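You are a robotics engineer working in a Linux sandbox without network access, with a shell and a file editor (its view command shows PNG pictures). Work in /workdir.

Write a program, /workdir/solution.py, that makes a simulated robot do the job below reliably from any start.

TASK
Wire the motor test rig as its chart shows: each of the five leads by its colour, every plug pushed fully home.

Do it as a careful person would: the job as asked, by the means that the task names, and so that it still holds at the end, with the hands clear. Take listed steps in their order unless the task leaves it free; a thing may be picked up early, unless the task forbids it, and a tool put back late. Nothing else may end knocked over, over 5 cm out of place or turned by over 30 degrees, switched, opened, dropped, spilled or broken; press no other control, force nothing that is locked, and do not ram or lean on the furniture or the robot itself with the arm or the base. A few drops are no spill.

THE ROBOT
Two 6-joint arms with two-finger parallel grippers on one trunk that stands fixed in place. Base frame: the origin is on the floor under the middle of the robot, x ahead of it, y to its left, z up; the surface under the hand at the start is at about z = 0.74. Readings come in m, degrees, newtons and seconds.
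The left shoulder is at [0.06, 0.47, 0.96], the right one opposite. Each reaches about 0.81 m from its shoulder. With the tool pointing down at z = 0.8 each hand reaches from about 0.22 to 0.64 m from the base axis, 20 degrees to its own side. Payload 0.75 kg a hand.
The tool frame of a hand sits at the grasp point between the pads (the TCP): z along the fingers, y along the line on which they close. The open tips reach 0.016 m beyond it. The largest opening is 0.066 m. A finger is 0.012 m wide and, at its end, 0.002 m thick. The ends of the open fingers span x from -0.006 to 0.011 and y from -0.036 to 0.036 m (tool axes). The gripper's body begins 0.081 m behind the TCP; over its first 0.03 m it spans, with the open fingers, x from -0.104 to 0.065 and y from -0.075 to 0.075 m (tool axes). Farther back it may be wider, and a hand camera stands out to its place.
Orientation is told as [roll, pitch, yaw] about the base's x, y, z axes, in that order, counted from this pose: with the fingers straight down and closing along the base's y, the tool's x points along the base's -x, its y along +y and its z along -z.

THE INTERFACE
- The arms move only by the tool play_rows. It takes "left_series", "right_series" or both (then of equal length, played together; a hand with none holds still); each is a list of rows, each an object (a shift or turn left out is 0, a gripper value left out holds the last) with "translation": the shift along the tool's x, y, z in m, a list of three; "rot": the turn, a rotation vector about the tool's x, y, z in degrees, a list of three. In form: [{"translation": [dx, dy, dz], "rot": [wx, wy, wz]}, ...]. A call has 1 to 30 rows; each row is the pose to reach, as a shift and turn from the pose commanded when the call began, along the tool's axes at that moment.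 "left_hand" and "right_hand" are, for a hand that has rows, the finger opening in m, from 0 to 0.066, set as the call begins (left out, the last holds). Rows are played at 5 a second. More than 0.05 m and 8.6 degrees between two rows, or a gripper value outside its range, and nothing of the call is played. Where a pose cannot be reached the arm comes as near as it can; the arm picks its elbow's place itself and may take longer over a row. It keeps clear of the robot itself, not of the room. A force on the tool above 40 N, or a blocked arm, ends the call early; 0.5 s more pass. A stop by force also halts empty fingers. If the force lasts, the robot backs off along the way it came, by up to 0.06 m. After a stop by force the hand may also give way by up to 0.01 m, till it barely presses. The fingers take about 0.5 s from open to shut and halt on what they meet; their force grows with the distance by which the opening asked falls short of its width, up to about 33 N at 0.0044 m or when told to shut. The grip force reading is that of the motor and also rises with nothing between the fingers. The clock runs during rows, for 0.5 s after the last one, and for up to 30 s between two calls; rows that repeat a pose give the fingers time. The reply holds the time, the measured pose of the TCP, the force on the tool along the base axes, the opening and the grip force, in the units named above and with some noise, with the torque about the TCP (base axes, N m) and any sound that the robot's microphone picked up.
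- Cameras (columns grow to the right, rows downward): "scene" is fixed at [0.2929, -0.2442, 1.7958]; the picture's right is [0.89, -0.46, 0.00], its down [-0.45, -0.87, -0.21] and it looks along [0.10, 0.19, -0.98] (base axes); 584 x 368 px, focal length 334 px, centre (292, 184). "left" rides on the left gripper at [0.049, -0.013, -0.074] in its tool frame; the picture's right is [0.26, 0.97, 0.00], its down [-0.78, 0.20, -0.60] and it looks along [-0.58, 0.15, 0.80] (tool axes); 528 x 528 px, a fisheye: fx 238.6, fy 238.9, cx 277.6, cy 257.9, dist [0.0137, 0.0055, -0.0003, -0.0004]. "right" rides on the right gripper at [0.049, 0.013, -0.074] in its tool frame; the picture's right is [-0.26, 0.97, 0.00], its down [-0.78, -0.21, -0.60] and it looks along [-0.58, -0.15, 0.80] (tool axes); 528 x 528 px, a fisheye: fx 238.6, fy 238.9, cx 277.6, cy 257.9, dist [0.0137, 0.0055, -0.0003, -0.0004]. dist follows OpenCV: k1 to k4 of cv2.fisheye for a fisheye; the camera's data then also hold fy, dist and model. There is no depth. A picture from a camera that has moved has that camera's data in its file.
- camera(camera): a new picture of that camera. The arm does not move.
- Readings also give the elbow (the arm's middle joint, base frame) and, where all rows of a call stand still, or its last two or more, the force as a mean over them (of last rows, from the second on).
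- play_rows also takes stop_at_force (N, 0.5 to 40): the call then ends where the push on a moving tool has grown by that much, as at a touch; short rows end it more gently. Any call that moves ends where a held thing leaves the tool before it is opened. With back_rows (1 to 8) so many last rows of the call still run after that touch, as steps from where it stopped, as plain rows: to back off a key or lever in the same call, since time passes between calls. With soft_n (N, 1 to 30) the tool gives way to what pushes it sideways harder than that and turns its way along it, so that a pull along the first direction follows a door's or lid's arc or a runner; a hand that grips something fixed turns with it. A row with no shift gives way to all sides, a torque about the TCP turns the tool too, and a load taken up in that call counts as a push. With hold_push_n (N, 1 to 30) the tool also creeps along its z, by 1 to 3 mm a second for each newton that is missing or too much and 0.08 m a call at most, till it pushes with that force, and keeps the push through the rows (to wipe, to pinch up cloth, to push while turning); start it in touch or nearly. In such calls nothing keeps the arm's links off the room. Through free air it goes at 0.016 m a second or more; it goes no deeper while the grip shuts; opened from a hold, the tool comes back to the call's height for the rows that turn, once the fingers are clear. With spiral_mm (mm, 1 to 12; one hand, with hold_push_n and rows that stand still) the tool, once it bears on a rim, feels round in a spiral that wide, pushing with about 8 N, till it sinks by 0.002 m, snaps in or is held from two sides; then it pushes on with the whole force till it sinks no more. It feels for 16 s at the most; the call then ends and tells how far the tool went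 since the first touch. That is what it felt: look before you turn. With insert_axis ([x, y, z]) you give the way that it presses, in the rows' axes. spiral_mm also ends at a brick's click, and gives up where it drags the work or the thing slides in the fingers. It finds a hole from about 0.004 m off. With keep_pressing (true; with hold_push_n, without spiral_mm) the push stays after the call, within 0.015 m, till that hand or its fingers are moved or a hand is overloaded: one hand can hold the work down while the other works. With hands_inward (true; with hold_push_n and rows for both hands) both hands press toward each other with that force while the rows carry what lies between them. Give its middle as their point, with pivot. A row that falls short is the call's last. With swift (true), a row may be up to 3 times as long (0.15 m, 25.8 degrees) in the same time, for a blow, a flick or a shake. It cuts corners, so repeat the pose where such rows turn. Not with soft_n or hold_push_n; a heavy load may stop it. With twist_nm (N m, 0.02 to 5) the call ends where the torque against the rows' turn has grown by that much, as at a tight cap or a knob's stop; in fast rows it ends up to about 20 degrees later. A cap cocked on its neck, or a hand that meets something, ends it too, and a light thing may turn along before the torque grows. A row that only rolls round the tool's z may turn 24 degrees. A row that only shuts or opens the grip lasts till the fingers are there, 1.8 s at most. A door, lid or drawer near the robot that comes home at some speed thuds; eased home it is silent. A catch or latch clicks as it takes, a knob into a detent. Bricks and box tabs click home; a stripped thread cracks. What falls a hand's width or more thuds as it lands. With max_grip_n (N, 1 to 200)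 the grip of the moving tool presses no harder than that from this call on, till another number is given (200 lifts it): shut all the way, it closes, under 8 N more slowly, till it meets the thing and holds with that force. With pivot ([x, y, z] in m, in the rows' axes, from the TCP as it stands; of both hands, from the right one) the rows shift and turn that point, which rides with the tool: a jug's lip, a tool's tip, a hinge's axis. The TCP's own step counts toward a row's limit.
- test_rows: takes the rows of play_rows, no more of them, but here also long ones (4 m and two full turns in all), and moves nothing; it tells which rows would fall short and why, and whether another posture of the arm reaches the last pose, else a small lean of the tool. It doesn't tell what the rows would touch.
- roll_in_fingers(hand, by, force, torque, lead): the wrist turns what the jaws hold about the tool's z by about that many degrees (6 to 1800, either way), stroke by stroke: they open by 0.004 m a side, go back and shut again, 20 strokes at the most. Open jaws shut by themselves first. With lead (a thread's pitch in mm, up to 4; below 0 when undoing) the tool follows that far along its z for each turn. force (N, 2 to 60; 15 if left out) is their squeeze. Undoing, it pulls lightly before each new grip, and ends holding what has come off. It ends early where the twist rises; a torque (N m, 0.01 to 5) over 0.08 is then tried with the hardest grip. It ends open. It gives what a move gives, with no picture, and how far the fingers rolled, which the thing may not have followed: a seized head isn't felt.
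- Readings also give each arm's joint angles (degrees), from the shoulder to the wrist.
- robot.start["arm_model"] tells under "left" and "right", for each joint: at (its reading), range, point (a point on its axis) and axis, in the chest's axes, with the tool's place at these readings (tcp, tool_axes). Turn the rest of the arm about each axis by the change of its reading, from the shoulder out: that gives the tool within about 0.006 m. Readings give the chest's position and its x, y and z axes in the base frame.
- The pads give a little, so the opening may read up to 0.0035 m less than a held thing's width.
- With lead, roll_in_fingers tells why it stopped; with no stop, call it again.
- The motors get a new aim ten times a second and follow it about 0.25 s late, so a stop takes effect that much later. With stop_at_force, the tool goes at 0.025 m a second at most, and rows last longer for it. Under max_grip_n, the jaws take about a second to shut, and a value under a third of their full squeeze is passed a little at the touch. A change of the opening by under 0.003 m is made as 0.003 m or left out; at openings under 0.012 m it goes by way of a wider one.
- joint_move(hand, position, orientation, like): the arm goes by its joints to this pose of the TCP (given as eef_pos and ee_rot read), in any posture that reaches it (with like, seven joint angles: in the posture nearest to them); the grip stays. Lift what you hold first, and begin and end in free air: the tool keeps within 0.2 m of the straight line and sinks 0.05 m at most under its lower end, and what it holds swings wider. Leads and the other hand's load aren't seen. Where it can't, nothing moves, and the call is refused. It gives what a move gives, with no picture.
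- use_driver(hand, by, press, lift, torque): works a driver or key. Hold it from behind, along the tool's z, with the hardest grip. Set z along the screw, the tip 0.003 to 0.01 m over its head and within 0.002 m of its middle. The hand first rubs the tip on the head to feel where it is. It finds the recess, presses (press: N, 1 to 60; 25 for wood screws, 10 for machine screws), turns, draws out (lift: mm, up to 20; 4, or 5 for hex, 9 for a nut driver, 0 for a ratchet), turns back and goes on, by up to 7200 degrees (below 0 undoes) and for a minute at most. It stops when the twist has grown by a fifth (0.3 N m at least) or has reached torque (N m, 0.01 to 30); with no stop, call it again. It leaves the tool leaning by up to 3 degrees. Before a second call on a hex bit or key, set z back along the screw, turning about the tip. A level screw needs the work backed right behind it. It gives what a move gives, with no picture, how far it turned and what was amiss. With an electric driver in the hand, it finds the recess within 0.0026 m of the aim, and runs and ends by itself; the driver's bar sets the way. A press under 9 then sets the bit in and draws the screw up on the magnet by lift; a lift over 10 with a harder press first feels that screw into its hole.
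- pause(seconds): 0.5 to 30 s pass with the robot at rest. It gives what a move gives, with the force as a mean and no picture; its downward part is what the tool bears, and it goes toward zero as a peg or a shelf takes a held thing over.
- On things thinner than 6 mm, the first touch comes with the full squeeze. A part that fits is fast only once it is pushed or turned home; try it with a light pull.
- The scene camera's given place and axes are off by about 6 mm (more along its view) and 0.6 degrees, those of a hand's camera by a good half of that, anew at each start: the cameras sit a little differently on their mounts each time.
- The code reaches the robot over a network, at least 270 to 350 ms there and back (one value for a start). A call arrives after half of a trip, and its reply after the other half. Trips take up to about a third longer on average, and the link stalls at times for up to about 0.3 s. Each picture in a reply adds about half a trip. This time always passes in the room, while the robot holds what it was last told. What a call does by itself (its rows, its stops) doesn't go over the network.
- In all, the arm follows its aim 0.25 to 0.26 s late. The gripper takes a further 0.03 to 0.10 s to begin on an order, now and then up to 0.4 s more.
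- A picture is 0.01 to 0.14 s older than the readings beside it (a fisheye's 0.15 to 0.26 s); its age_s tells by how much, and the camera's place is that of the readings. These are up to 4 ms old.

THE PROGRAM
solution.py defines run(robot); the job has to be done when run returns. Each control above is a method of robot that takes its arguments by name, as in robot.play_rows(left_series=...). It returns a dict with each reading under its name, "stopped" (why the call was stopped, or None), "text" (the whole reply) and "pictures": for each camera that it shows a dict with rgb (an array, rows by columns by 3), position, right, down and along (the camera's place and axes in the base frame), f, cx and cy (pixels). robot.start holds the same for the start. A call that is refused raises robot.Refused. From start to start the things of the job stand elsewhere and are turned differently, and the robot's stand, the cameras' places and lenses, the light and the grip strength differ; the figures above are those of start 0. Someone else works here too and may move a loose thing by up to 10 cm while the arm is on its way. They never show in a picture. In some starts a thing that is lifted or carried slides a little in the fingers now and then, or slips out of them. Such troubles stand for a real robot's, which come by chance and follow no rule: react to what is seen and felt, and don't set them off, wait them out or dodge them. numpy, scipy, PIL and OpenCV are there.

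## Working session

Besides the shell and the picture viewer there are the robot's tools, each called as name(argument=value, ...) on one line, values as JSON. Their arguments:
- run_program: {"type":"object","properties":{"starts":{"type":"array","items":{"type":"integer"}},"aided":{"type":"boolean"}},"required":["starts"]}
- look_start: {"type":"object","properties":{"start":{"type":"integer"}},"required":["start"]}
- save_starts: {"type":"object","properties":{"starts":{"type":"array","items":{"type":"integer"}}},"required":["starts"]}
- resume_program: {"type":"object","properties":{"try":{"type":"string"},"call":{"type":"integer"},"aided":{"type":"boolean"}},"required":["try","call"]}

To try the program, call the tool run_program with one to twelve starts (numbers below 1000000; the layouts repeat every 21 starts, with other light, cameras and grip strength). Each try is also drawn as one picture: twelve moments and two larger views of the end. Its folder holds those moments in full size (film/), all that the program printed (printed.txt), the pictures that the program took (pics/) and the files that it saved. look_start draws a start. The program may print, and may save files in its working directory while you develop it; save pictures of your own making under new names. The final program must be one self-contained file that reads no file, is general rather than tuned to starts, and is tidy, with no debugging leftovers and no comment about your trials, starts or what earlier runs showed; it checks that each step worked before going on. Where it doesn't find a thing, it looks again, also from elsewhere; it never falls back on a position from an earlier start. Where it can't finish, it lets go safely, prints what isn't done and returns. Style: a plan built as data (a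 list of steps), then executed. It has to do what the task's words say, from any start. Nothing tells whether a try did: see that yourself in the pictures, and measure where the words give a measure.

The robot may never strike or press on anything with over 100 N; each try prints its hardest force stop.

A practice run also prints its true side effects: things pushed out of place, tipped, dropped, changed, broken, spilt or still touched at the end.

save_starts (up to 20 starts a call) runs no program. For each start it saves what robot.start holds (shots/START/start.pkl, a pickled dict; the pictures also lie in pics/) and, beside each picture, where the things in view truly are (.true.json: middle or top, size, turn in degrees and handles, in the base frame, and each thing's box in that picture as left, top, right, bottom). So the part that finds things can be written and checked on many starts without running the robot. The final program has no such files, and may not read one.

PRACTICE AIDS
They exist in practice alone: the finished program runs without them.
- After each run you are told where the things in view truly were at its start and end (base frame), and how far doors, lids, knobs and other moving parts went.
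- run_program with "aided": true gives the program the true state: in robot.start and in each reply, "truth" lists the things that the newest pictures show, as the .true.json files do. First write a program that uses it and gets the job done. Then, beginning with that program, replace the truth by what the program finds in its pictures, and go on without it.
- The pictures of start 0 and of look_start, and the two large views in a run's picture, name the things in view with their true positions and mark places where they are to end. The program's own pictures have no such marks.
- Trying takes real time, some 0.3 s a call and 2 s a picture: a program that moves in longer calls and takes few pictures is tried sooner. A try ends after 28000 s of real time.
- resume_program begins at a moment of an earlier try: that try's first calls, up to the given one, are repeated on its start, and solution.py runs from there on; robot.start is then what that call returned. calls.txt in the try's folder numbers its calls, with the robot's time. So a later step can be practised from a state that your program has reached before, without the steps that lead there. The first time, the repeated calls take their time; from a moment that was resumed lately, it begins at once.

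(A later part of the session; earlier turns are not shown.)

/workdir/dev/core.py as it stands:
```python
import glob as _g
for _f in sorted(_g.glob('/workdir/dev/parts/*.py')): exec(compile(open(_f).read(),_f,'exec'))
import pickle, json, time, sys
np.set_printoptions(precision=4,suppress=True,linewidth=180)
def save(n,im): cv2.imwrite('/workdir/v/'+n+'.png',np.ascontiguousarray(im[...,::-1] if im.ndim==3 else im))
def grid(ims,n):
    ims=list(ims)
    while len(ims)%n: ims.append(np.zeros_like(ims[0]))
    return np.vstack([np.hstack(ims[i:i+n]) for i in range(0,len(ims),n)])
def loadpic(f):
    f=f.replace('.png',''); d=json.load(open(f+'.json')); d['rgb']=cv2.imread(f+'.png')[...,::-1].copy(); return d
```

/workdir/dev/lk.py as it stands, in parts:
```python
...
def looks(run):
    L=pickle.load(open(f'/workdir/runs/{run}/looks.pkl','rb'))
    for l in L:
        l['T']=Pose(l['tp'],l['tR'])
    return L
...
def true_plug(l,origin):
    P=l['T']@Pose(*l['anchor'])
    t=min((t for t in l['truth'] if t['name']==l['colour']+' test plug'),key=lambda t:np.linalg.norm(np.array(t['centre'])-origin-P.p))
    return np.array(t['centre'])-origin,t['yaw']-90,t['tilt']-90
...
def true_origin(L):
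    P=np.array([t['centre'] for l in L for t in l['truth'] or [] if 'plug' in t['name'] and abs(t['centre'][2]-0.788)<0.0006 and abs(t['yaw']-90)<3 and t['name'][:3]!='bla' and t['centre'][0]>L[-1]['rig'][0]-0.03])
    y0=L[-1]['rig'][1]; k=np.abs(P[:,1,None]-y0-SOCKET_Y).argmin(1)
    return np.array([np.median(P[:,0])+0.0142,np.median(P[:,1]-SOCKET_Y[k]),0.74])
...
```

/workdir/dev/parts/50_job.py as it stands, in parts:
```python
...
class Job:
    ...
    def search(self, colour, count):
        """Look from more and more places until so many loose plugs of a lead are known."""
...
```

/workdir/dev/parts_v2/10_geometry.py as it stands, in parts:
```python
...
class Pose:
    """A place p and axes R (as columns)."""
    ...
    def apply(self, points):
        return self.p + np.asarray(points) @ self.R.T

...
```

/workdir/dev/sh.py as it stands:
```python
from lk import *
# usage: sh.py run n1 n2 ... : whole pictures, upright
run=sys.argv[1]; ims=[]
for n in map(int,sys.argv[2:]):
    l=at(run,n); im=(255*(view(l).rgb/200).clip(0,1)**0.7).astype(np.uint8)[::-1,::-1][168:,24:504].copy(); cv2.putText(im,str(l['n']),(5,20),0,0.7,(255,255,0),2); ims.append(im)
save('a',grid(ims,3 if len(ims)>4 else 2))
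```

View /workdir/v/a.png

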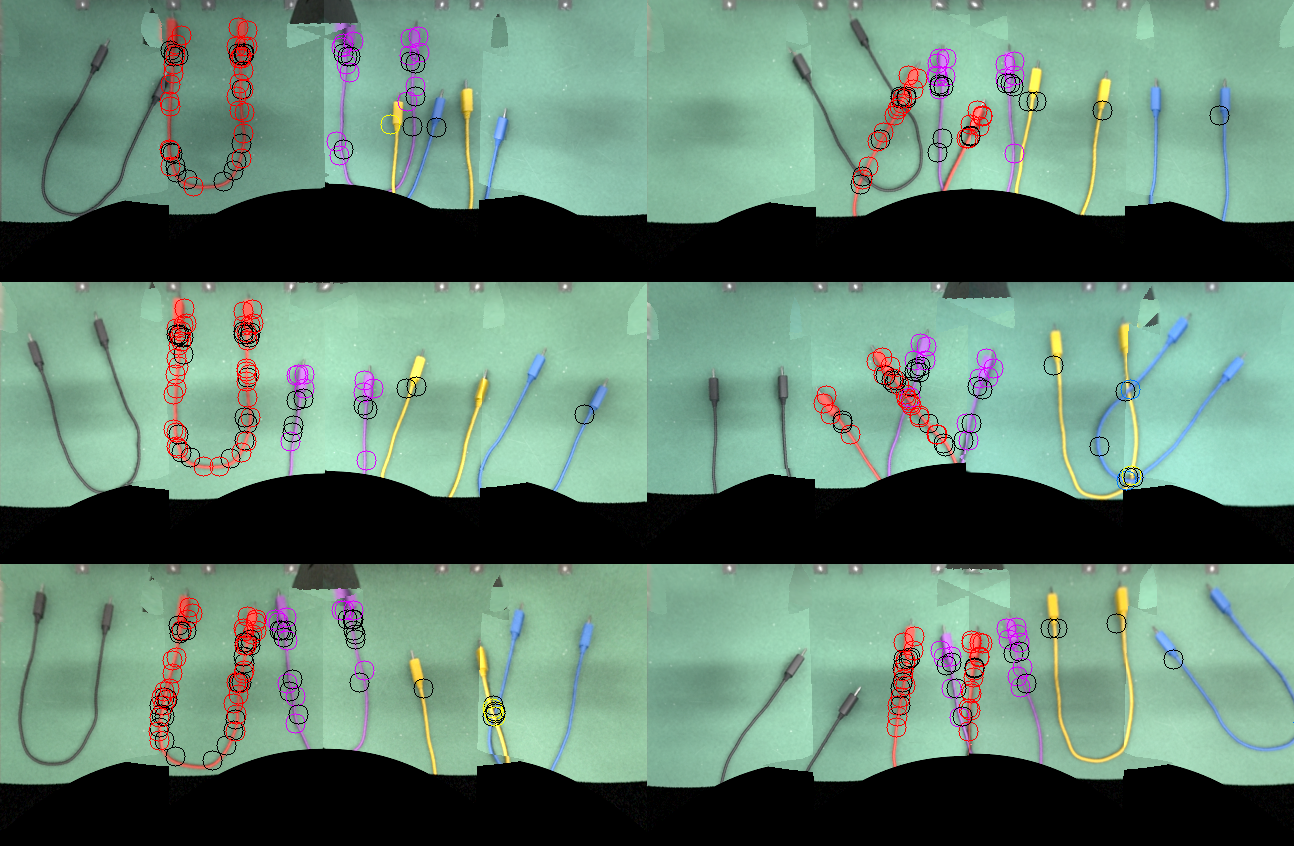

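```bash
cd /workdir/dev; cat > t35.py <<'E'
from lk import *
import re
for run in sys.argv[1:]:
    L=looks(run); o=true_origin(L); log=open(f'/workdir/runs/{run}/log.txt').read().split('\n'); print(run)
    for l in L:
        if 'held' not in l: continue
        P=l['T']@Pose(*l['held']); A=l['T']@Pose(*l['anchor']); c,yaw,tilt=true_plug(l,o)
        res=''; tipz=''
        for x in log:
            if x[:3].strip() and int(x[:3])>l['n']:
                if ' held ' in x or 'RECOVER' in x or 'inserted' in x: break
                m=re.search(r'press 8 .* tip \[(.*?)\] err \[(.*?)\]',x)
                if m: tipz=m.group(2).split()[1:]
                m=re.search(r'probe (\w)\w+ (\S+)',x)
                if m: res+=f' {m.group(1)}{m.group(2)}'
        pp=lambda P:np.degrees(np.arcsin(P.R[2,0]))
        print(f"  {l['n']} {l['hand'][0]} {l['colour'][:3]} anchor p{pp(A):.1f} fit p{pp(P):.1f} true {-tilt} | dz anchor {(A.apply([.005,0,0])[2]-c[2])*1e3:.1f} fit {(P.apply([.005,0,0])[2]-c[2])*1e3:.1f} dx {(P.apply([.005,0,0])[0]-c[0])*1e3:.1f} dy {(P.p[1]-c[1])*1e3:.1f} |{res} {' '.join(tipz)}")
E
python t35.py 011_start{2,3,4}
```

```text
011_start2
  33 r pur anchor p-0.2 fit p0.7 true 0 | dz anchor -0.8 fit 0.3 dx 5.7 dy 0.8 | F0 F0 T1.1 0.2 0.6
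  63 r pur anchor p-0.0 fit p0.1 true -1 | dz anchor -1.1 fit 0.3 dx 4.2 dy 0.4 | T0 -0.1 0.7
  84 l red anchor p-0.1 fit p3.5 true -4 | dz anchor -0.5 fit 0.2 dx 4.5 dy 0.5 | T0 -0.1 -0.4
  105 l red anchor p0.3 fit p1.5 true -4 | dz anchor 0.7 fit 0.5 dx 5.2 dy -0.6 | T0 -0.3 -1.3
  127 l yel anchor p-0.0 fit p-2.7 true 1 | dz anchor -0.6 fit -0.4 dx 6.0 dy -0.5 | T0 0.2 -1.8
  151 r yel anchor p0.0 fit p6.7 true -43 | dz anchor 3.5 fit 3.6 dx 2.4 dy 0.2 | F0 F0 F1.1 F-1.1 2.7 -0.7
  170 r yel anchor p0.0 fit p5.4 true -42 | dz anchor 5.1 fit 5.5 dx -0.6 dy 0.7 | F0 F2.0 F-2.0 F0 
  202 r yel anchor p-0.1 fit p3.7 true -3 | dz anchor -1.9 fit -0.3 dx 5.0 dy 0.5 | F0 F0 T1.1 0.5 0.1
  231 r blu anchor p0.0 fit p3.2 true -3 | dz anchor -1.3 fit -0.0 dx 5.1 dy -0.1 | F0 F0 T1.1 0.3 0.5
  262 r blu anchor p0.1 fit p1.0 true 0 | dz anchor -1.5 fit -0.3 dx 5.2 dy 0.3 | F0 F0 T1.1 0.2 0.6
  291 l bla anchor p0.1 fit p-0.5 true 0 | dz anchor -1.0 fit -0.8 dx 5.6 dy -0.4 | T0 -0.1 -1.8
  315 l bla anchor p0.1 fit p0.5 true 1 | dz anchor -0.9 fit -1.6 dx 7.6 dy -0.2 | T0 -0.1 -1.2
  342 l bla anchor p-0.0 fit p2.6 true -3 | dz anchor -0.7 fit -1.0 dx 6.1 dy 0.2 | T0 0. -1.4
011_start3
  34 l yel anchor p-0.5 fit p0.0 true 0 | dz anchor -0.4 fit 0.3 dx 4.4 dy -0.3 | F0 T0 0. -0.4
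  62 r yel anchor p0.3 fit p0.1 true 0 | dz anchor -0.3 fit 0.6 dx 4.7 dy 0.4 | F0 F0 T1.1 -0.6 0.2
  91 r blu anchor p0.1 fit p0.3 true 0 | dz anchor -1.4 fit 0.1 dx 6.1 dy 0.3 | T0 -0.8 0.
  112 r blu anchor p-0.1 fit p0.2 true 0 | dz anchor -0.8 fit 0.3 dx 5.6 dy -0.2 | T0 -0.7 -0.1
  133 r pur anchor p0.2 fit p1.1 true -2 | dz anchor -0.9 fit 0.7 dx 4.6 dy -0.1 | T0 -0.7 0.1
  156 r pur anchor p-0.4 fit p2.3 true -1 | dz anchor -0.4 fit 1.0 dx 5.1 dy 0.7 | F0 F0 T1.1 -0.2 1.
  188 l red anchor p-0.1 fit p1.1 true -1 | dz anchor -0.8 fit -0.2 dx 5.5 dy -0.5 | T0 -0.1 -0.3
011_start4
  34 l red anchor p0.3 fit p4.0 true -5 | dz anchor 0.5 fit 1.0 dx 5.2 dy -0.5 | T0 -1.1 -0.3
  56 l red anchor p-0.1 fit p-1.5 true 0 | dz anchor 0.0 fit -0.5 dx 5.5 dy -0.3 | T0 -0.5 -0.7
  92 l yel anchor p-0.0 fit p-0.4 true 0 | dz anchor 0.3 fit 0.5 dx 5.0 dy -0.6 | T0 -0.6 -0.6
  116 r yel anchor p-0.1 fit p-1.7 true 1 | dz anchor -0.6 fit 0.7 dx 4.7 dy 0.6 | T0 1.3 0.3
  139 r blu anchor p0.3 fit p1.1 true -3 | dz anchor -1.3 fit 0.2 dx 4.7 dy 0.3 | F0 F0 T1.1 1.2 0.5
  169 r blu anchor p0.3 fit p0.6 true -1 | dz anchor -0.1 fit 0.6 dx 4.7 dy 0.7 | T0 0.9 0.5
  190 r pur anchor p0.0 fit p0.5 true -1 | dz anchor -0.8 fit 0.3 dx 4.7 dy 0.4 | T0 0.8 1.6
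  239 r pur anchor p-0.0 fit p2.5 true 0 | dz anchor -0.4 fit 0.3 dx 5.8 dy 0.0 | F0 F0 F1.1 F-1.1 
  257 r pur anchor p-0.1 fit p-3.1 true 6 | dz anchor -0.1 fit -0.5 dx 4.4 dy -0.2 | F0 T2.0 1.4 2.2
  335 r pur anchor p0.4 fit p1.2 true -1 | dz anchor -0.6 fit 0.5 dx 5.3 dy 0.4 | F0 F0 F1.1 T-1.1 7.3 14.
  371 r pur anchor p0.4 fit p0.1 true 0 | dz anchor 0.2 fit 1.2 dx 3.9 dy 0.1 | F0 T0 1.1 0.7
  395 l bla anchor p-0.5 fit p-0.8 true 0 | dz anchor -0.0 fit -0.1 dx 4.8 dy -0.5 | F0 F0 T1.1 -0.7 -0.9
  426 l bla anchor p0.3 fit p1.9 true -1 | dz anchor -0.7 fit -1.1 dx 6.2 dy -0.5 | T0 -0.6 -1.1
```

```bash
cd /workdir/dev; python sh.py 011_start2 145 151 170 315; grep -E "^(14[4-9]|15[01]) " ../runs/011_start2/log.txt | cut -c1-200
```

```text
144   274   glide [-141.5 -203.5   35.5] err [-0.2 -0.9  0.2] [ 0.2 -0.   0. ] dq 0.08 0.13 0.23 0.34 -0.07 -0.17 F [0.1 0.7 1.3]
145   275   glide [-141.5 -203.5   35.5] err [1.4 0.7 0.6] [ 0.  -0.1 -0.1] dq -0.16 0.49 0.28 0.28 0.10 -0.18 F [-3.1 -3.6  0.7]
146   275     sight right True [ 0.1 -0.1  0.1] [ 0.1 -0.  -0. ]
146   275       true yellow [-143.6 -205.3    4.6] [0.4, -0.185, 0.746] -56.0 90
146   275   close [-140.7 -204.6    5.8] y-57 p-0.2 r-2 from [-140.7 -204.7    5.8] y-57 p-0.7 r1
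147   277   glide [-141.6 -203.2   19.9] err [0.7 0.6 0.7] [-0.  -0.1  0.1] dq -0.09 0.42 0.42 0.28 0.46 -0.25 F [-0.9 -2.2  2.7]
148   279   grip 0 0.0109 [-140.7 -202.3   20.7]
148   279   pinch True [-140.7 -204.6    5.8] y-57 p-0.2 r-2 [-2.  26.   1.5]
149   281   glide [-153.9 -182.2   32.7] err [0.8 0.6 1.7] [ 0.3 -0.2  0. ] dq -0.14 1.89 0.75 0.02 -0.29 -0.12 F [ 0.  -0.1 -3.1]
149   281  picked [ -5.8   0.  -13.9] y0 p-30.1 r0
149   281  insert 7 y -0.057 roll 6.0
150   286   travel right [-57.9 -58.6  63.2] err [ 1.1 -0.6 -0.1] [-0.1  0.2  0.1] dq -0.00 0.50 -0.45 0.73 0.46 -0.80 F [0.8 1.4 1.5]
151   286     sight right True [-0.6  0.4 -0.3] [ 0.  -0.3 -0. ]
151   286       true yellow [-54.5 -56.4  42.6] [0.489, -0.036, 0.784] -7.0 133
151   286     held [-1.6 -0.4 -0.5] y-0 p6.7 r0 tip [-1.8 -0.4  2.6] 0.35 0.0112
```

View /workdir/v/a.png

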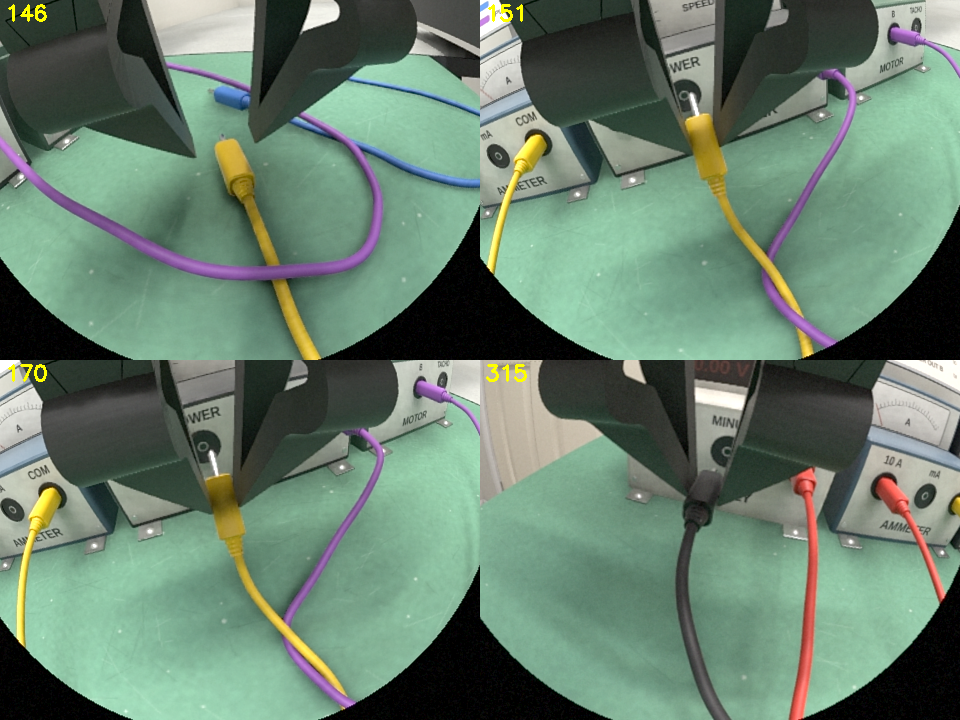

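```bash
cd /workdir/dev; ls; cp -r parts parts_v3; wc -l parts/*; cat mk.sh; cat parts/00_head* parts/10_geometry* parts/20_kinematics*
```

```text
__pycache__
ba.pkl
ba.py
bench.pkl
bench.py
brief.sh
core.py
exp6.py
exp7.py
fing.py
geo.py
inhand.pkl
kinfit.py
lay.pkl
lib.py
lk.py
loc.pkl
logger.py
mk.sh
mos.npy
parts
parts_v1
parts_v2
push.py
rigs.pkl
scale.py
seat.pkl
sh.py
showb.py
spy.py
stiff.py
t1.py
t10.py
t11.py
t12.py
t13.py
t14.py
t15.py
t16.py
t17.py
t18.py
t19.py
t2.py
t20.py
t21.py
t22.py
t23.py
t24.py
t25.py
t26.py
t27.py
t28.py
t29.py
t3.py
t30.py
t31.py
t32.py
t33.py
t34.py
t35.py
t4.py
t5.py
t6.py
t7.py
t8.py
t9.py
t_cal.py
   35 parts/00_head.py
  135 parts/10_geometry.py
   84 parts/20_kinematics.py
  245 parts/30_calibration.py
  270 parts/35_plugs.py
  196 parts/40_arm.py
  556 parts/50_job.py
 1521 total
#!/bin/bash
cd /workdir/dev; cat parts/*.py > ../solution.py
[ "$1" = final ] || cat logger.py >> ../solution.py
python -m py_compile ../solution.py && wc -l ../solution.py; rm -rf ../__pycache__
"""Wire the motor test rig: five leads, ten plugs, thirteen sockets in a row.

Everything is reckoned in the rig's frame: the origin lies on the mat under the middle of the
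face plates, x points into the rig, y to the left and z up. The hand cameras find that frame
and, with each picture of the rig, calibrate the soft arms against it.
"""
from collections import Counter, namedtuple
from itertools import permutations

import cv2
import numpy as np
from scipy.ndimage import gaussian_filter, map_coordinates
from scipy.spatial.transform import Rotation

HANDS = ("left", "right")
SIDE = {"left": 1, "right": -1}

# The chart: which two sockets each lead joins.
CHART = {"red": ("SUPPLY PLUS", "AMMETER 10 A"),
         "yellow": ("AMMETER COM", "CONTROLLER POWER"),
         "black": ("SUPPLY MINUS", "CONTROLLER GND"),
         "blue": ("CONTROLLER OUT A", "MOTOR A"),
         "purple": ("CONTROLLER OUT B", "MOTOR B")}

# The rig's front, from left to right.
SOCKETS = ("SUPPLY EARTH", "SUPPLY MINUS", "SUPPLY PLUS", "AMMETER 10 A", "AMMETER mA", "AMMETER COM",
           "CONTROLLER GND", "CONTROLLER POWER", "CONTROLLER OUT A", "CONTROLLER OUT B",
           "MOTOR A", "MOTOR B", "MOTOR TACHO")
WIRING = {SOCKETS.index(name): colour for colour, names in CHART.items() for name in names}
SOCKET_Y = (303 - np.array([0, 48, 96, 163, 207, 251, 316, 360, 404, 448, 514, 560, 606])) / 1000
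SOCKET_X, SOCKET_Z, SOCKET_RADIUS = -0.0009, 0.048, 0.0107
HOLE_Z, RED_SOCKET = 0.0484, 2
FRAMED_PLATES = ((0.1623, 0.0297), (0.0084, -0.1664), (-0.1877, -0.3262))
PLATE_Z = (0.005, 0.0741)


# ---------------------------------------------------------------- geometry

def turn(rotvec):
    return cv2.Rodrigues(np.asarray(rotvec, float))[0]


def turn_of(matrix):
    return Rotation.from_matrix(matrix).as_rotvec()


def about_x(angle):
    c, s = np.cos(angle), np.sin(angle)
    return np.array([[1, 0, 0], [0, c, -s], [0, s, c]])


def about_y(angle):
    c, s = np.cos(angle), np.sin(angle)
    return np.array([[c, 0, s], [0, 1, 0], [-s, 0, c]])


def about_z(angle):
    c, s = np.cos(angle), np.sin(angle)
    return np.array([[c, -s, 0], [s, c, 0], [0, 0, 1.0]])


def unit(vectors):
    return vectors / (np.linalg.norm(vectors, axis=-1, keepdims=True) + 1e-12)


def wrap(angle):
    return (angle + np.pi) % (2 * np.pi) - np.pi


class Pose:
    """A place p and axes R (as columns)."""

    def __init__(self, p, R):
        self.p, self.R = np.asarray(p, float), R

    def __matmul__(self, other):
        return Pose(self.p + self.R @ other.p, self.R @ other.R)

    def inverse(self):
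        return Pose(-self.R.T @ self.p, self.R.T)

    def apply(self, points):
        return self.p + np.asarray(points) @ self.R.T

    def shifted(self, shift):
        return Pose(self.p + shift, self.R)

    def nudged(self, step):
        """Shifted by step[:3] and turned about its own place by the rotation vector step[3:]."""
        return Pose(self.p + step[:3], turn(step[3:6]) @ self.R)

    def step_to(self, other):
        return np.r_[other.p - self.p, turn_of(other.R @ self.R.T)]


class View:
    """A picture, its lens and the pose of its camera."""

    def __init__(self, picture, pose=None):
        self.picture, self.rgb = picture, picture["rgb"]
        self.focal = np.array([picture["f"], picture.get("fy", picture["f"])])
        self.centre = np.array([picture["cx"], picture["cy"]])
        self.dist = picture.get("dist")
        if pose is None:
            u, _, vt = np.linalg.svd(np.array([picture["right"], picture["down"], picture["along"]]).T)
            pose = Pose(picture["position"], u @ vt)
        self.pose = pose

    def at(self, pose):
        return View(self.picture, pose)

    def project(self, points):
        q = (np.asarray(points) - self.pose.p) @ self.pose.R
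        if self.dist is None:
            return q[..., :2] / np.maximum(q[..., 2:], 1e-3) * self.focal + self.centre
        radius = np.hypot(q[..., 0], q[..., 1]) + 1e-12
        angle = np.arctan2(radius, q[..., 2])
        k, a2 = self.dist, angle * angle
        bent = angle * (1 + a2 * (k[0] + a2 * (k[1] + a2 * (k[2] + a2 * k[3]))))
        return q[..., :2] * (bent / radius)[..., None] * self.focal + self.centre

    def covers(self, pixels):
        size = np.array(self.rgb.shape[1::-1])
        inside = np.all((pixels > 3) & (pixels < size - 4), axis=-1)
        if self.dist is None:
            return inside
        return inside & (np.linalg.norm(pixels - self.centre, axis=-1) < 1.1 * self.focal[0])


def sample(image, pixels):
    pixels = pixels.astype(np.float32)
    return cv2.remap(image, pixels[..., 0], pixels[..., 1], cv2.INTER_LINEAR)


Outline = namedtuple("Outline", "points along lighter")


def find_edges(view, image, outline, reach):
    """Seek a dark-to-light edge within reach pixels of each outline point: found, pixel, normal."""
    pixels = view.project(outline.points)
    tangent = unit(view.project(outline.points + 1e-4 * unit(outline.along)) - pixels)
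    normal = np.stack([-tangent[:, 1], tangent[:, 0]], 1)
    spread = ((view.project(outline.points + 1e-4 * unit(outline.lighter)) - pixels) * normal).sum(1)
    normal *= np.where(spread < 0, -1, 1)[:, None]
    offsets = np.arange(-reach - 1.5, reach + 1.6, 0.5)
    probes = (pixels[:, None, None] + offsets[None, :, None, None] * normal[:, None, None]
              + np.array([-1, 0, 1])[None, None, :, None] * tangent[:, None, None])
    profile = map_coordinates(image, [probes[..., 1], probes[..., 0]], order=1).mean(2)
    contrast = (profile[:, 4:] - profile[:, :-4]) / (profile[:, 4:] + profile[:, :-4] + 12)
    slope, offsets = profile[:, 3:-1] - profile[:, 1:-3], offsets[2:-2]
    best = 1 + np.argmax((slope * (contrast > 0.1) * (1 - 0.4 * (offsets / reach) ** 2))[:, 1:-1], 1)
    rows = np.arange(len(pixels))
    before, peak, after = (slope[rows, best + k] for k in (-1, 0, 1))
    offset = offsets[best] + 0.5 * np.clip(0.5 * (before - after) / np.minimum(before - 2 * peak + after, -1e-3), -1, 1)
    found = ((contrast[rows, best] > 0.1) & (peak >= np.maximum(before, after))
             & (np.abs(spread) > 0.045) & view.covers(pixels))
    return found, pixels + offset[:, None] * normal, normal


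def robust_fit(residuals, start, mean, prior, scale, rounds=4):
    """Gauss-Newton with Cauchy weights and a Gaussian prior: estimate, data's information, residuals."""
    x = np.array(start, float)
    for _ in range(rounds):
        r = residuals(x)
        jacobian = np.stack([(residuals(x + 1e-6 * e) - r) / 1e-6 for e in np.eye(len(x))], 1)
        weighted = jacobian.T / (scale ** 2 + r ** 2)
        information = weighted @ jacobian
        x = x - np.linalg.solve(information + prior, weighted @ r + prior @ (x - mean))
    return x, information, residuals(x)


# ---------------------------------------------------------------- the arms' kinematics

DOWN = np.diag([-1.0, 1.0, -1.0])
UPPER_ARM, FOREARM, HAND_LENGTH = np.array([0.0595, 0, 0.3]), 0.3, 0.1997
STIFFNESS = np.array([60, 190, 200, 34, 90, 6.0])
JOINT_RANGE = np.radians([[-170, 170], [-100, 67], [5, 172], [-165, 165], [0, 122], [-168, 168]])


def tool_axes(yaw, tilt, roll=0.0):
    """Fingers leaning forward by tilt, rolled about the forward line, which heads along yaw (radians)."""
    return about_z(yaw) @ about_x(roll) @ about_y(-tilt) @ DOWN


def shoulder_of(hand):
    return np.array([0.06, 0.47 * SIDE[hand], 0.96])


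def linkage(hand, q):
    """The tool's pose in the base frame, and a point on each joint's axis and its direction."""
    sign, shoulder = -SIDE[hand], shoulder_of(hand)
    waist = about_z(sign * q[0])
    elbow = shoulder + waist @ about_y(q[1]) @ UPPER_ARM
    forearm = waist @ about_y(q[1] + q[2]) @ about_z(sign * q[3])
    wrist = elbow + FOREARM * forearm[:, 2]
    R = forearm @ about_y(q[4]) @ about_z(sign * q[5])
    points = np.array([shoulder, shoulder, elbow, wrist, wrist, wrist])
    axes = np.array([[0, 0, sign], waist[:, 1], waist[:, 1], sign * forearm[:, 2], forearm[:, 1], sign * R[:, 2]])
    return Pose(wrist + HAND_LENGTH * R[:, 2], R), points, axes


def forward(hand, q):
    return linkage(hand, q)[0]


def jacobian(hand, q):
    pose, points, axes = linkage(hand, q)
    return np.vstack([np.cross(axes, pose.p - points).T, axes.T])


def gravity_load(hand, q):
    """Roughly the torque (N m) that the arm's weight puts on each joint."""
    pose, points, axes = linkage(hand, q)
    weights = (((points[1] + points[2]) / 2, 7.8, 2), ((points[2] + points[3]) / 2, 6.9, 3),
               (pose.apply([-0.01, 0, -0.11]), 7.8, 6))
    load = np.zeros(6)
    for centre, weight, joints in weights:
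        lever = centre - points[:joints]
        load[:joints] += weight * (axes[:joints, 1] * lever[:, 0] - axes[:joints, 0] * lever[:, 1])
    return load


def wrist_of(hand, q):
    """The wrist's centre, from the shoulder."""
    return linkage(hand, q)[1][3] - shoulder_of(hand)


def reach_for(hand, wrist):
    """The first three joint angles that put the wrist there, elbow up; stretched if it is too far."""
    upper = np.linalg.norm(UPPER_ARM)
    span = np.clip(np.linalg.norm(wrist), 0.05, upper + FOREARM - 1e-6)
    azimuth, lean = np.arctan2(wrist[1], wrist[0]), np.arctan2(np.hypot(wrist[0], wrist[1]), wrist[2])
    first = lean - np.arccos((upper ** 2 + span ** 2 - FOREARM ** 2) / (2 * upper * span))
    first -= np.arctan2(UPPER_ARM[0], UPPER_ARM[2])
    second = lean + np.arccos((FOREARM ** 2 + span ** 2 - upper ** 2) / (2 * FOREARM * span))
    return np.array([-SIDE[hand] * azimuth, first, second - first])


def inverse(hand, pose):
    """Joint angles for a tool pose in the base frame."""
    sign, arm = -SIDE[hand], reach_for(hand, pose.p - HAND_LENGTH * pose.R[:, 2] - shoulder_of(hand))
    M = (about_z(sign * arm[0]) @ about_y(arm[1] + arm[2])).T @ pose.R
    return np.r_[arm, sign * np.arctan2(M[1, 2], M[0, 2]), np.arccos(np.clip(M[2, 2], -1, 1)),
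                 sign * np.arctan2(M[2, 1], -M[2, 0])]


def within_range(q):
    return bool(np.all((q > JOINT_RANGE[:, 0]) & (q < JOINT_RANGE[:, 1])))


def read_pose(reply, hand):
    angles = Rotation.from_euler("xyz", reply[hand + "_ee_rot"], degrees=True)
    return Pose(reply[hand + "_eef_pos"], angles.as_matrix() @ DOWN)
```

```bash
cd /workdir/dev; cat parts/30_calibration*
```

```text
# ---------------------------------------------------------------- seeing the rig and the fingers

RADIAL = np.array([about_x(k * np.pi / 10)[:, 1] for k in range(20)])


def rig_outline():
    """The rims of the sockets and the borders of the framed face plates."""
    parts = [([SOCKET_X, y, SOCKET_Z] + SOCKET_RADIUS * RADIAL, RADIAL) for y in SOCKET_Y]
    for left, right in FRAMED_PLATES:
        for z, up in zip(PLATE_Z, (1, -1)):
            parts.append((np.linspace([0, left - 0.006, z], [0, right + 0.006, z], 24), np.tile([0, 0, up], (24, 1))))
        for y, inward in ((left, -1), (right, 1)):
            parts.append((np.linspace([0, y, 0.01], [0, y, 0.064], 9), np.tile([0, inward, 0], (9, 1))))
    points, lighter = (np.vstack(column).astype(float) for column in zip(*parts))
    return Outline(points, np.cross(lighter, [1, 0, 0]), lighter)


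RIG_OUTLINE = rig_outline()


def plate_image(view):
    """Light where the grey plates are; sockets of any colour, frames and the mat are darker."""
    return gaussian_filter(view.rgb.min(2).astype(np.float32), 0.6)


def find_discs(view, depth):
    """Dark discs on the upright plane x = depth: their (y, z) on it and their pixels."""
    cell = 0.0015
    z, y = np.meshgrid(SOCKET_Z + np.arange(0.09, -0.09, -cell), np.arange(0.55, -0.55, -cell), indexing="ij")
    pixels = view.project(np.stack([np.full_like(z, depth), y, z], -1))
    image = np.log(sample(plate_image(view), pixels) + 8)

    def mean_over(mask):
        return cv2.filter2D(image, -1, (mask / mask.sum()).astype(np.float32))

    score = np.zeros_like(image)
    for radius in (0.0088, 0.0107, 0.013):
        half = int(1.45 * radius / cell) + 1
        dy, dx = np.mgrid[-half:half + 1, -half:half + 1]
        distance, angle = np.hypot(dx, dy) * cell / radius, np.arctan2(dy, dx)
        disc, ring = (distance > 0.3) & (distance < 0.85), (distance > 1.1) & (distance < 1.45)
        whole = mean_over(disc)
        sectors = [np.cos(angle - k * np.pi / 4) > 0.92 for k in range(8)]
        steps = [mean_over(ring & s) - np.maximum(mean_over(disc & s), whole) for s in sectors]
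        score = np.maximum(score, np.min(steps, 0))
    score = cv2.GaussianBlur(score, (0, 0), 1)
    peaks = (score == cv2.dilate(score, np.ones((13, 13)))) & (score > 0.2)
    return np.stack([y[peaks], z[peaks]], 1), pixels[peaks]


def match_sockets(view, depth, window):
    """Ways to lay the row's pattern over the discs: a score and {socket: pixel} for each."""
    places, pixels = find_discs(view, depth)
    rgb = cv2.blur(view.rgb, (5, 5)).astype(float)[pixels[:, 1].astype(int), pixels[:, 0].astype(int)]
    red = rgb[:, 0] > 1.5 * rgb[:, 1] + 5
    rows = []
    for a, b in np.argwhere(places[:, None, 0] - places[None, :, 0] > 0.03):
        span = places[b] - places[a]
        if abs(span[1]) > 0.15 * abs(span[0]) + 0.002:
            continue
        scale = span[0] / (SOCKET_Y[None] - SOCKET_Y[:, None] + 1e-9)
        for i, j in np.argwhere((scale > 0.82) & (scale < 1.22) & (abs(places[a, 0] - SOCKET_Y) < window)[:, None]):
            row = places[a] + span * ((SOCKET_Y - SOCKET_Y[i]) / (SOCKET_Y[j] - SOCKET_Y[i]))[:, None]
            gaps = np.linalg.norm(row[:, None] - places[None], axis=2)
            nearest, fit = gaps.argmin(1), np.clip(1 - (gaps.min(1) / 0.008) ** 2, 0, 1)
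            score = fit @ np.where(red[nearest], np.where(np.arange(13) == RED_SOCKET, 3, -2), 1)
            rows.append((score, {k: pixels[nearest[k]] for k in np.flatnonzero(fit)}))
    return rows


def distinct_rows(rows):
    """The best few rows, without those that mostly repeat a better one."""
    kept = []
    for score, row in sorted(rows, key=lambda row: -row[0])[:200]:
        repeats = (np.mean([k in other and np.linalg.norm(row[k] - other[k]) < 6 for k in row]) for other in kept)
        if score > 2.3 and max(repeats, default=0) < 0.7:
            kept.append(row)
    return kept[:10]


def shows_red_socket(view):
    pixels = view.project([SOCKET_X, SOCKET_Y[RED_SOCKET], SOCKET_Z] + 0.7 * SOCKET_RADIUS * RADIAL)
    red, green, _ = sample(view.rgb, pixels[None])[0].T.astype(float)
    return np.mean(red > 1.4 * green + 5) > 0.4


def locate_by_rig(view, tool, covariance):
    """Refine a hand's pose from its picture of the rig: the pose and the picture's information, or None."""
    mount, prior, image = tool.inverse() @ view.pose, np.linalg.inv(covariance), plate_image(view)
    doubt = np.sqrt(np.trace(covariance[:3, :3]))

    def moved(step):
        return view.at(tool.nudged(step) @ mount)

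    def by_sockets(row):
        centres, step = np.array([[SOCKET_X, SOCKET_Y[k], SOCKET_Z] for k in row]), np.zeros(6)
        for scale in (30, 6, 1.5):
            step = robust_fit(lambda x: (moved(x).project(centres) - list(row.values())).ravel(), step, 0, prior, scale)[0]
        return step

    def by_edges(step, reaches):
        """How many edge points agree in the end, less those that don't, then the step and its information."""
        def misses(x):
            return ((moved(x).project(RIG_OUTLINE.points[found]) - pixels[found]) * normals[found]).sum(1)

        for reach in reaches:
            found, pixels, normals = find_edges(moved(step), image, RIG_OUTLINE, reach)
            step, information, left_over = robust_fit(misses, step, 0, prior, 0.2 * reach)
        support = np.sum(np.where(np.abs(left_over) < 0.7, 1, -1))
        return support, robust_fit(misses, step, step, 0.02 * prior, 0.4, rounds=3)[0], information

    if doubt > 0.004:
        depths = (-0.04, 0, 0.04) if doubt > 0.03 else (0,)
        rows = distinct_rows([row for depth in depths for row in match_sockets(view, depth, 0.02 + 3 * doubt)])
        fits = sorted((by_edges(by_sockets(row), (4, 4, 3, 2, 2)) for row in rows), key=lambda fit: -fit[0])
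    else:
        fits = [by_edges(np.zeros(6), (3, 2, 2))]
    if not fits or fits[0][0] < 20:
        return None
    support, step, information = fits[0]
    rivalled = any(other[0] > 0.8 * support and np.linalg.norm(other[1][:3] - step[:3]) > 0.01 for other in fits[1:])
    if rivalled or (doubt > 0.05 and not shows_red_socket(moved(step))):
        return None
    return tool.nudged(step), 0.4 * information


# The edges round a fingertip in the tool frame: start, end, the way out of the finger, points to try.
FINGER_EDGES = (((0.0096, 0.0016, 0.016), (0.0158, 0.0145, -0.014), (1, 0.5, 0), 16),
                ((0.0096, 0, 0.016), (-0.0007, 0, 0.016), (0, -1, 0.3), 6),
                ((-0.0007, 0, 0.016), (-0.0036, 0, -0.014), (-0.3, -1, 0), 16))


def finger_outline(opening):
    parts = []
    for mirror in np.array([[1, -1, 1], [1, 1, 1]]):
        for start, end, lighter, count in FINGER_EDGES:
            along = np.subtract(end, start)
            points = start + along * np.linspace(0.15, 0.85, count)[:, None] + [0, opening / 2, 0]
            parts.append([v * mirror for v in (points, np.tile(along, (count, 1)), np.tile(lighter, (count, 1)))])
    return Outline(*(np.vstack(column).astype(float) for column in zip(*parts)))


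def fit_mount(views, mount, opening):
    """Where the camera truly sits on its hand, from the outline of the open fingers; None if unclear."""
    image = gaussian_filter(np.max([v.rgb[..., 1] for v in views], 0).astype(np.float32), 0.6)
    flattened = np.maximum(image, 0.3 * np.median(image[100:250, 150:400]))
    outline, prior = finger_outline(opening), np.diag(np.r_[[0.005] * 3, [0.003] * 3] ** -2.0)

    def moved(step):
        return views[0].at(mount.nudged(step))

    def contrast(step, width=0.0014):
        light, dark = (moved(step).project(outline.points + s * width * unit(outline.lighter)) for s in (1, -1))
        return np.log(sample(flattened, light[None]) / sample(flattened, dark[None])).clip(-0.4, 0.4).mean()

    def refined(step):
        for reach in (6, 4, 2):
            found, pixels, normals = find_edges(moved(step), image, outline, reach)
            step = robust_fit(lambda x: ((moved(x).project(outline.points) - pixels) * normals).sum(1)[found],
                              step, 0, prior, 0.2 * reach)[0]
        return step

    grid = np.mgrid[-0.012:0.0121:0.002, -0.012:0.0121:0.002, -0.015:0.0151:0.003].reshape(3, -1).T
    likely = sorted((np.r_[mount.R @ shift, 0, 0, 0] for shift in grid), key=contrast)[-8:]
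    best = max(map(refined, likely), key=contrast)
    return mount.nudged(best) if contrast(best) > 0.32 else None


class Calibration:
    """Turns joint readings into true tool poses in the rig's frame, and learns from each sight of the rig.

    Unknowns: the rig's place and heading; for each arm its joint offsets, the joints' give under
    the arm's weight, and a small shift and turn of the tool.
    """
    RIG_GUESS = np.array([0.53, 0.0, 0.74, 0.0])
    SPREAD = np.r_[0.04, 0.08, 0.004, 0.02,
                   np.tile(np.r_[0.012, 0.015, 0.02, 0.035, 0.035, 0.035, 0, 0.0015, 0.002, 0.012, 0.006, 0.004,
                                 [0.0025] * 3, [0.008] * 3], 2)] + 1e-9
    USUAL_LOAD = np.array([0, 5.5, 2.9, 0, 0, 0])
    UNMODELLED = np.diag(np.r_[[0.0006] * 3, [0.003] * 3] ** 2)

    def __init__(self):
        self.values = np.zeros(len(self.SPREAD))
        self.covariance = np.diag(self.SPREAD ** 2)
        self.sightings = []
        self.local = dict.fromkeys(HANDS)

    @staticmethod
    def block(hand):
        return slice(4, 22) if hand == "left" else slice(22, 40)

    def base(self):
        """The robot's base frame, as seen from the rig."""
        place = self.RIG_GUESS + self.values[:4]
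        return Pose(place[:3], about_z(place[3])).inverse()

    def modelled(self, hand, q):
        own, load = self.values[self.block(hand)], gravity_load(hand, q) - self.USUAL_LOAD
        return self.base() @ forward(hand, q + own[:6] + own[6:12] * load) @ Pose(own[12:15], turn(own[15:18]))

    def sensitivity(self, hand, q):
        pose, both = self.modelled(hand, q), np.kron(np.eye(2), self.base().R)
        joints = both @ jacobian(hand, q)
        result = np.zeros((6, len(self.values)))
        result[:3, :3] = -self.base().R
        result[:, 3] = -np.r_[-pose.p[1], pose.p[0], 0, 0, 0, 1]
        result[:, self.block(hand)] = np.hstack([joints, joints * (gravity_load(hand, q) - self.USUAL_LOAD),
                                                 np.kron(np.eye(2), pose.R)])
        return result

    def pose(self, hand, q):
        pose = self.modelled(hand, q)
        if self.local[hand] is None:
            return pose
        seen_at, correction = self.local[hand]
        return pose.nudged(correction * np.exp(-np.sum((q - seen_at) ** 2) / 0.5))

    def joints(self, hand, pose):
        """The readings at which the tool truly stands at this pose."""
        aim = pose
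        for _ in range(3):
            q = inverse(hand, self.base().inverse() @ aim)
            aim = aim.nudged(self.pose(hand, q).step_to(pose).clip(-0.1, 0.1))
        return inverse(hand, self.base().inverse() @ aim)

    def doubt(self, hand, q):
        sensitivity = self.sensitivity(hand, q)
        return sensitivity @ self.covariance @ sensitivity.T + 2 * self.UNMODELLED

    def learn(self, hand, q, pose, information):
        weight = np.linalg.solve(np.eye(6) + information @ self.UNMODELLED, information)
        self.sightings.append((hand, q, pose, weight))
        for _ in range(3 if len(self.sightings) < 8 else 1):
            total, pull = np.diag(self.SPREAD ** -2.0), -self.values / self.SPREAD ** 2
            for seen_hand, seen_q, seen_pose, seen_weight in self.sightings:
                miss = self.modelled(seen_hand, seen_q).step_to(seen_pose)
                sensitivity = self.sensitivity(seen_hand, seen_q)
                trust = 1 if seen_pose is pose else 1 / (1 + miss @ seen_weight @ miss / 30)
                total = total + trust * sensitivity.T @ seen_weight @ sensitivity
                pull = pull + trust * sensitivity.T @ seen_weight @ miss
            self.covariance = np.linalg.inv(total)
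            self.values = self.values + self.covariance @ pull
        self.local[hand] = q, self.UNMODELLED @ weight @ self.modelled(hand, q).step_to(pose)
```

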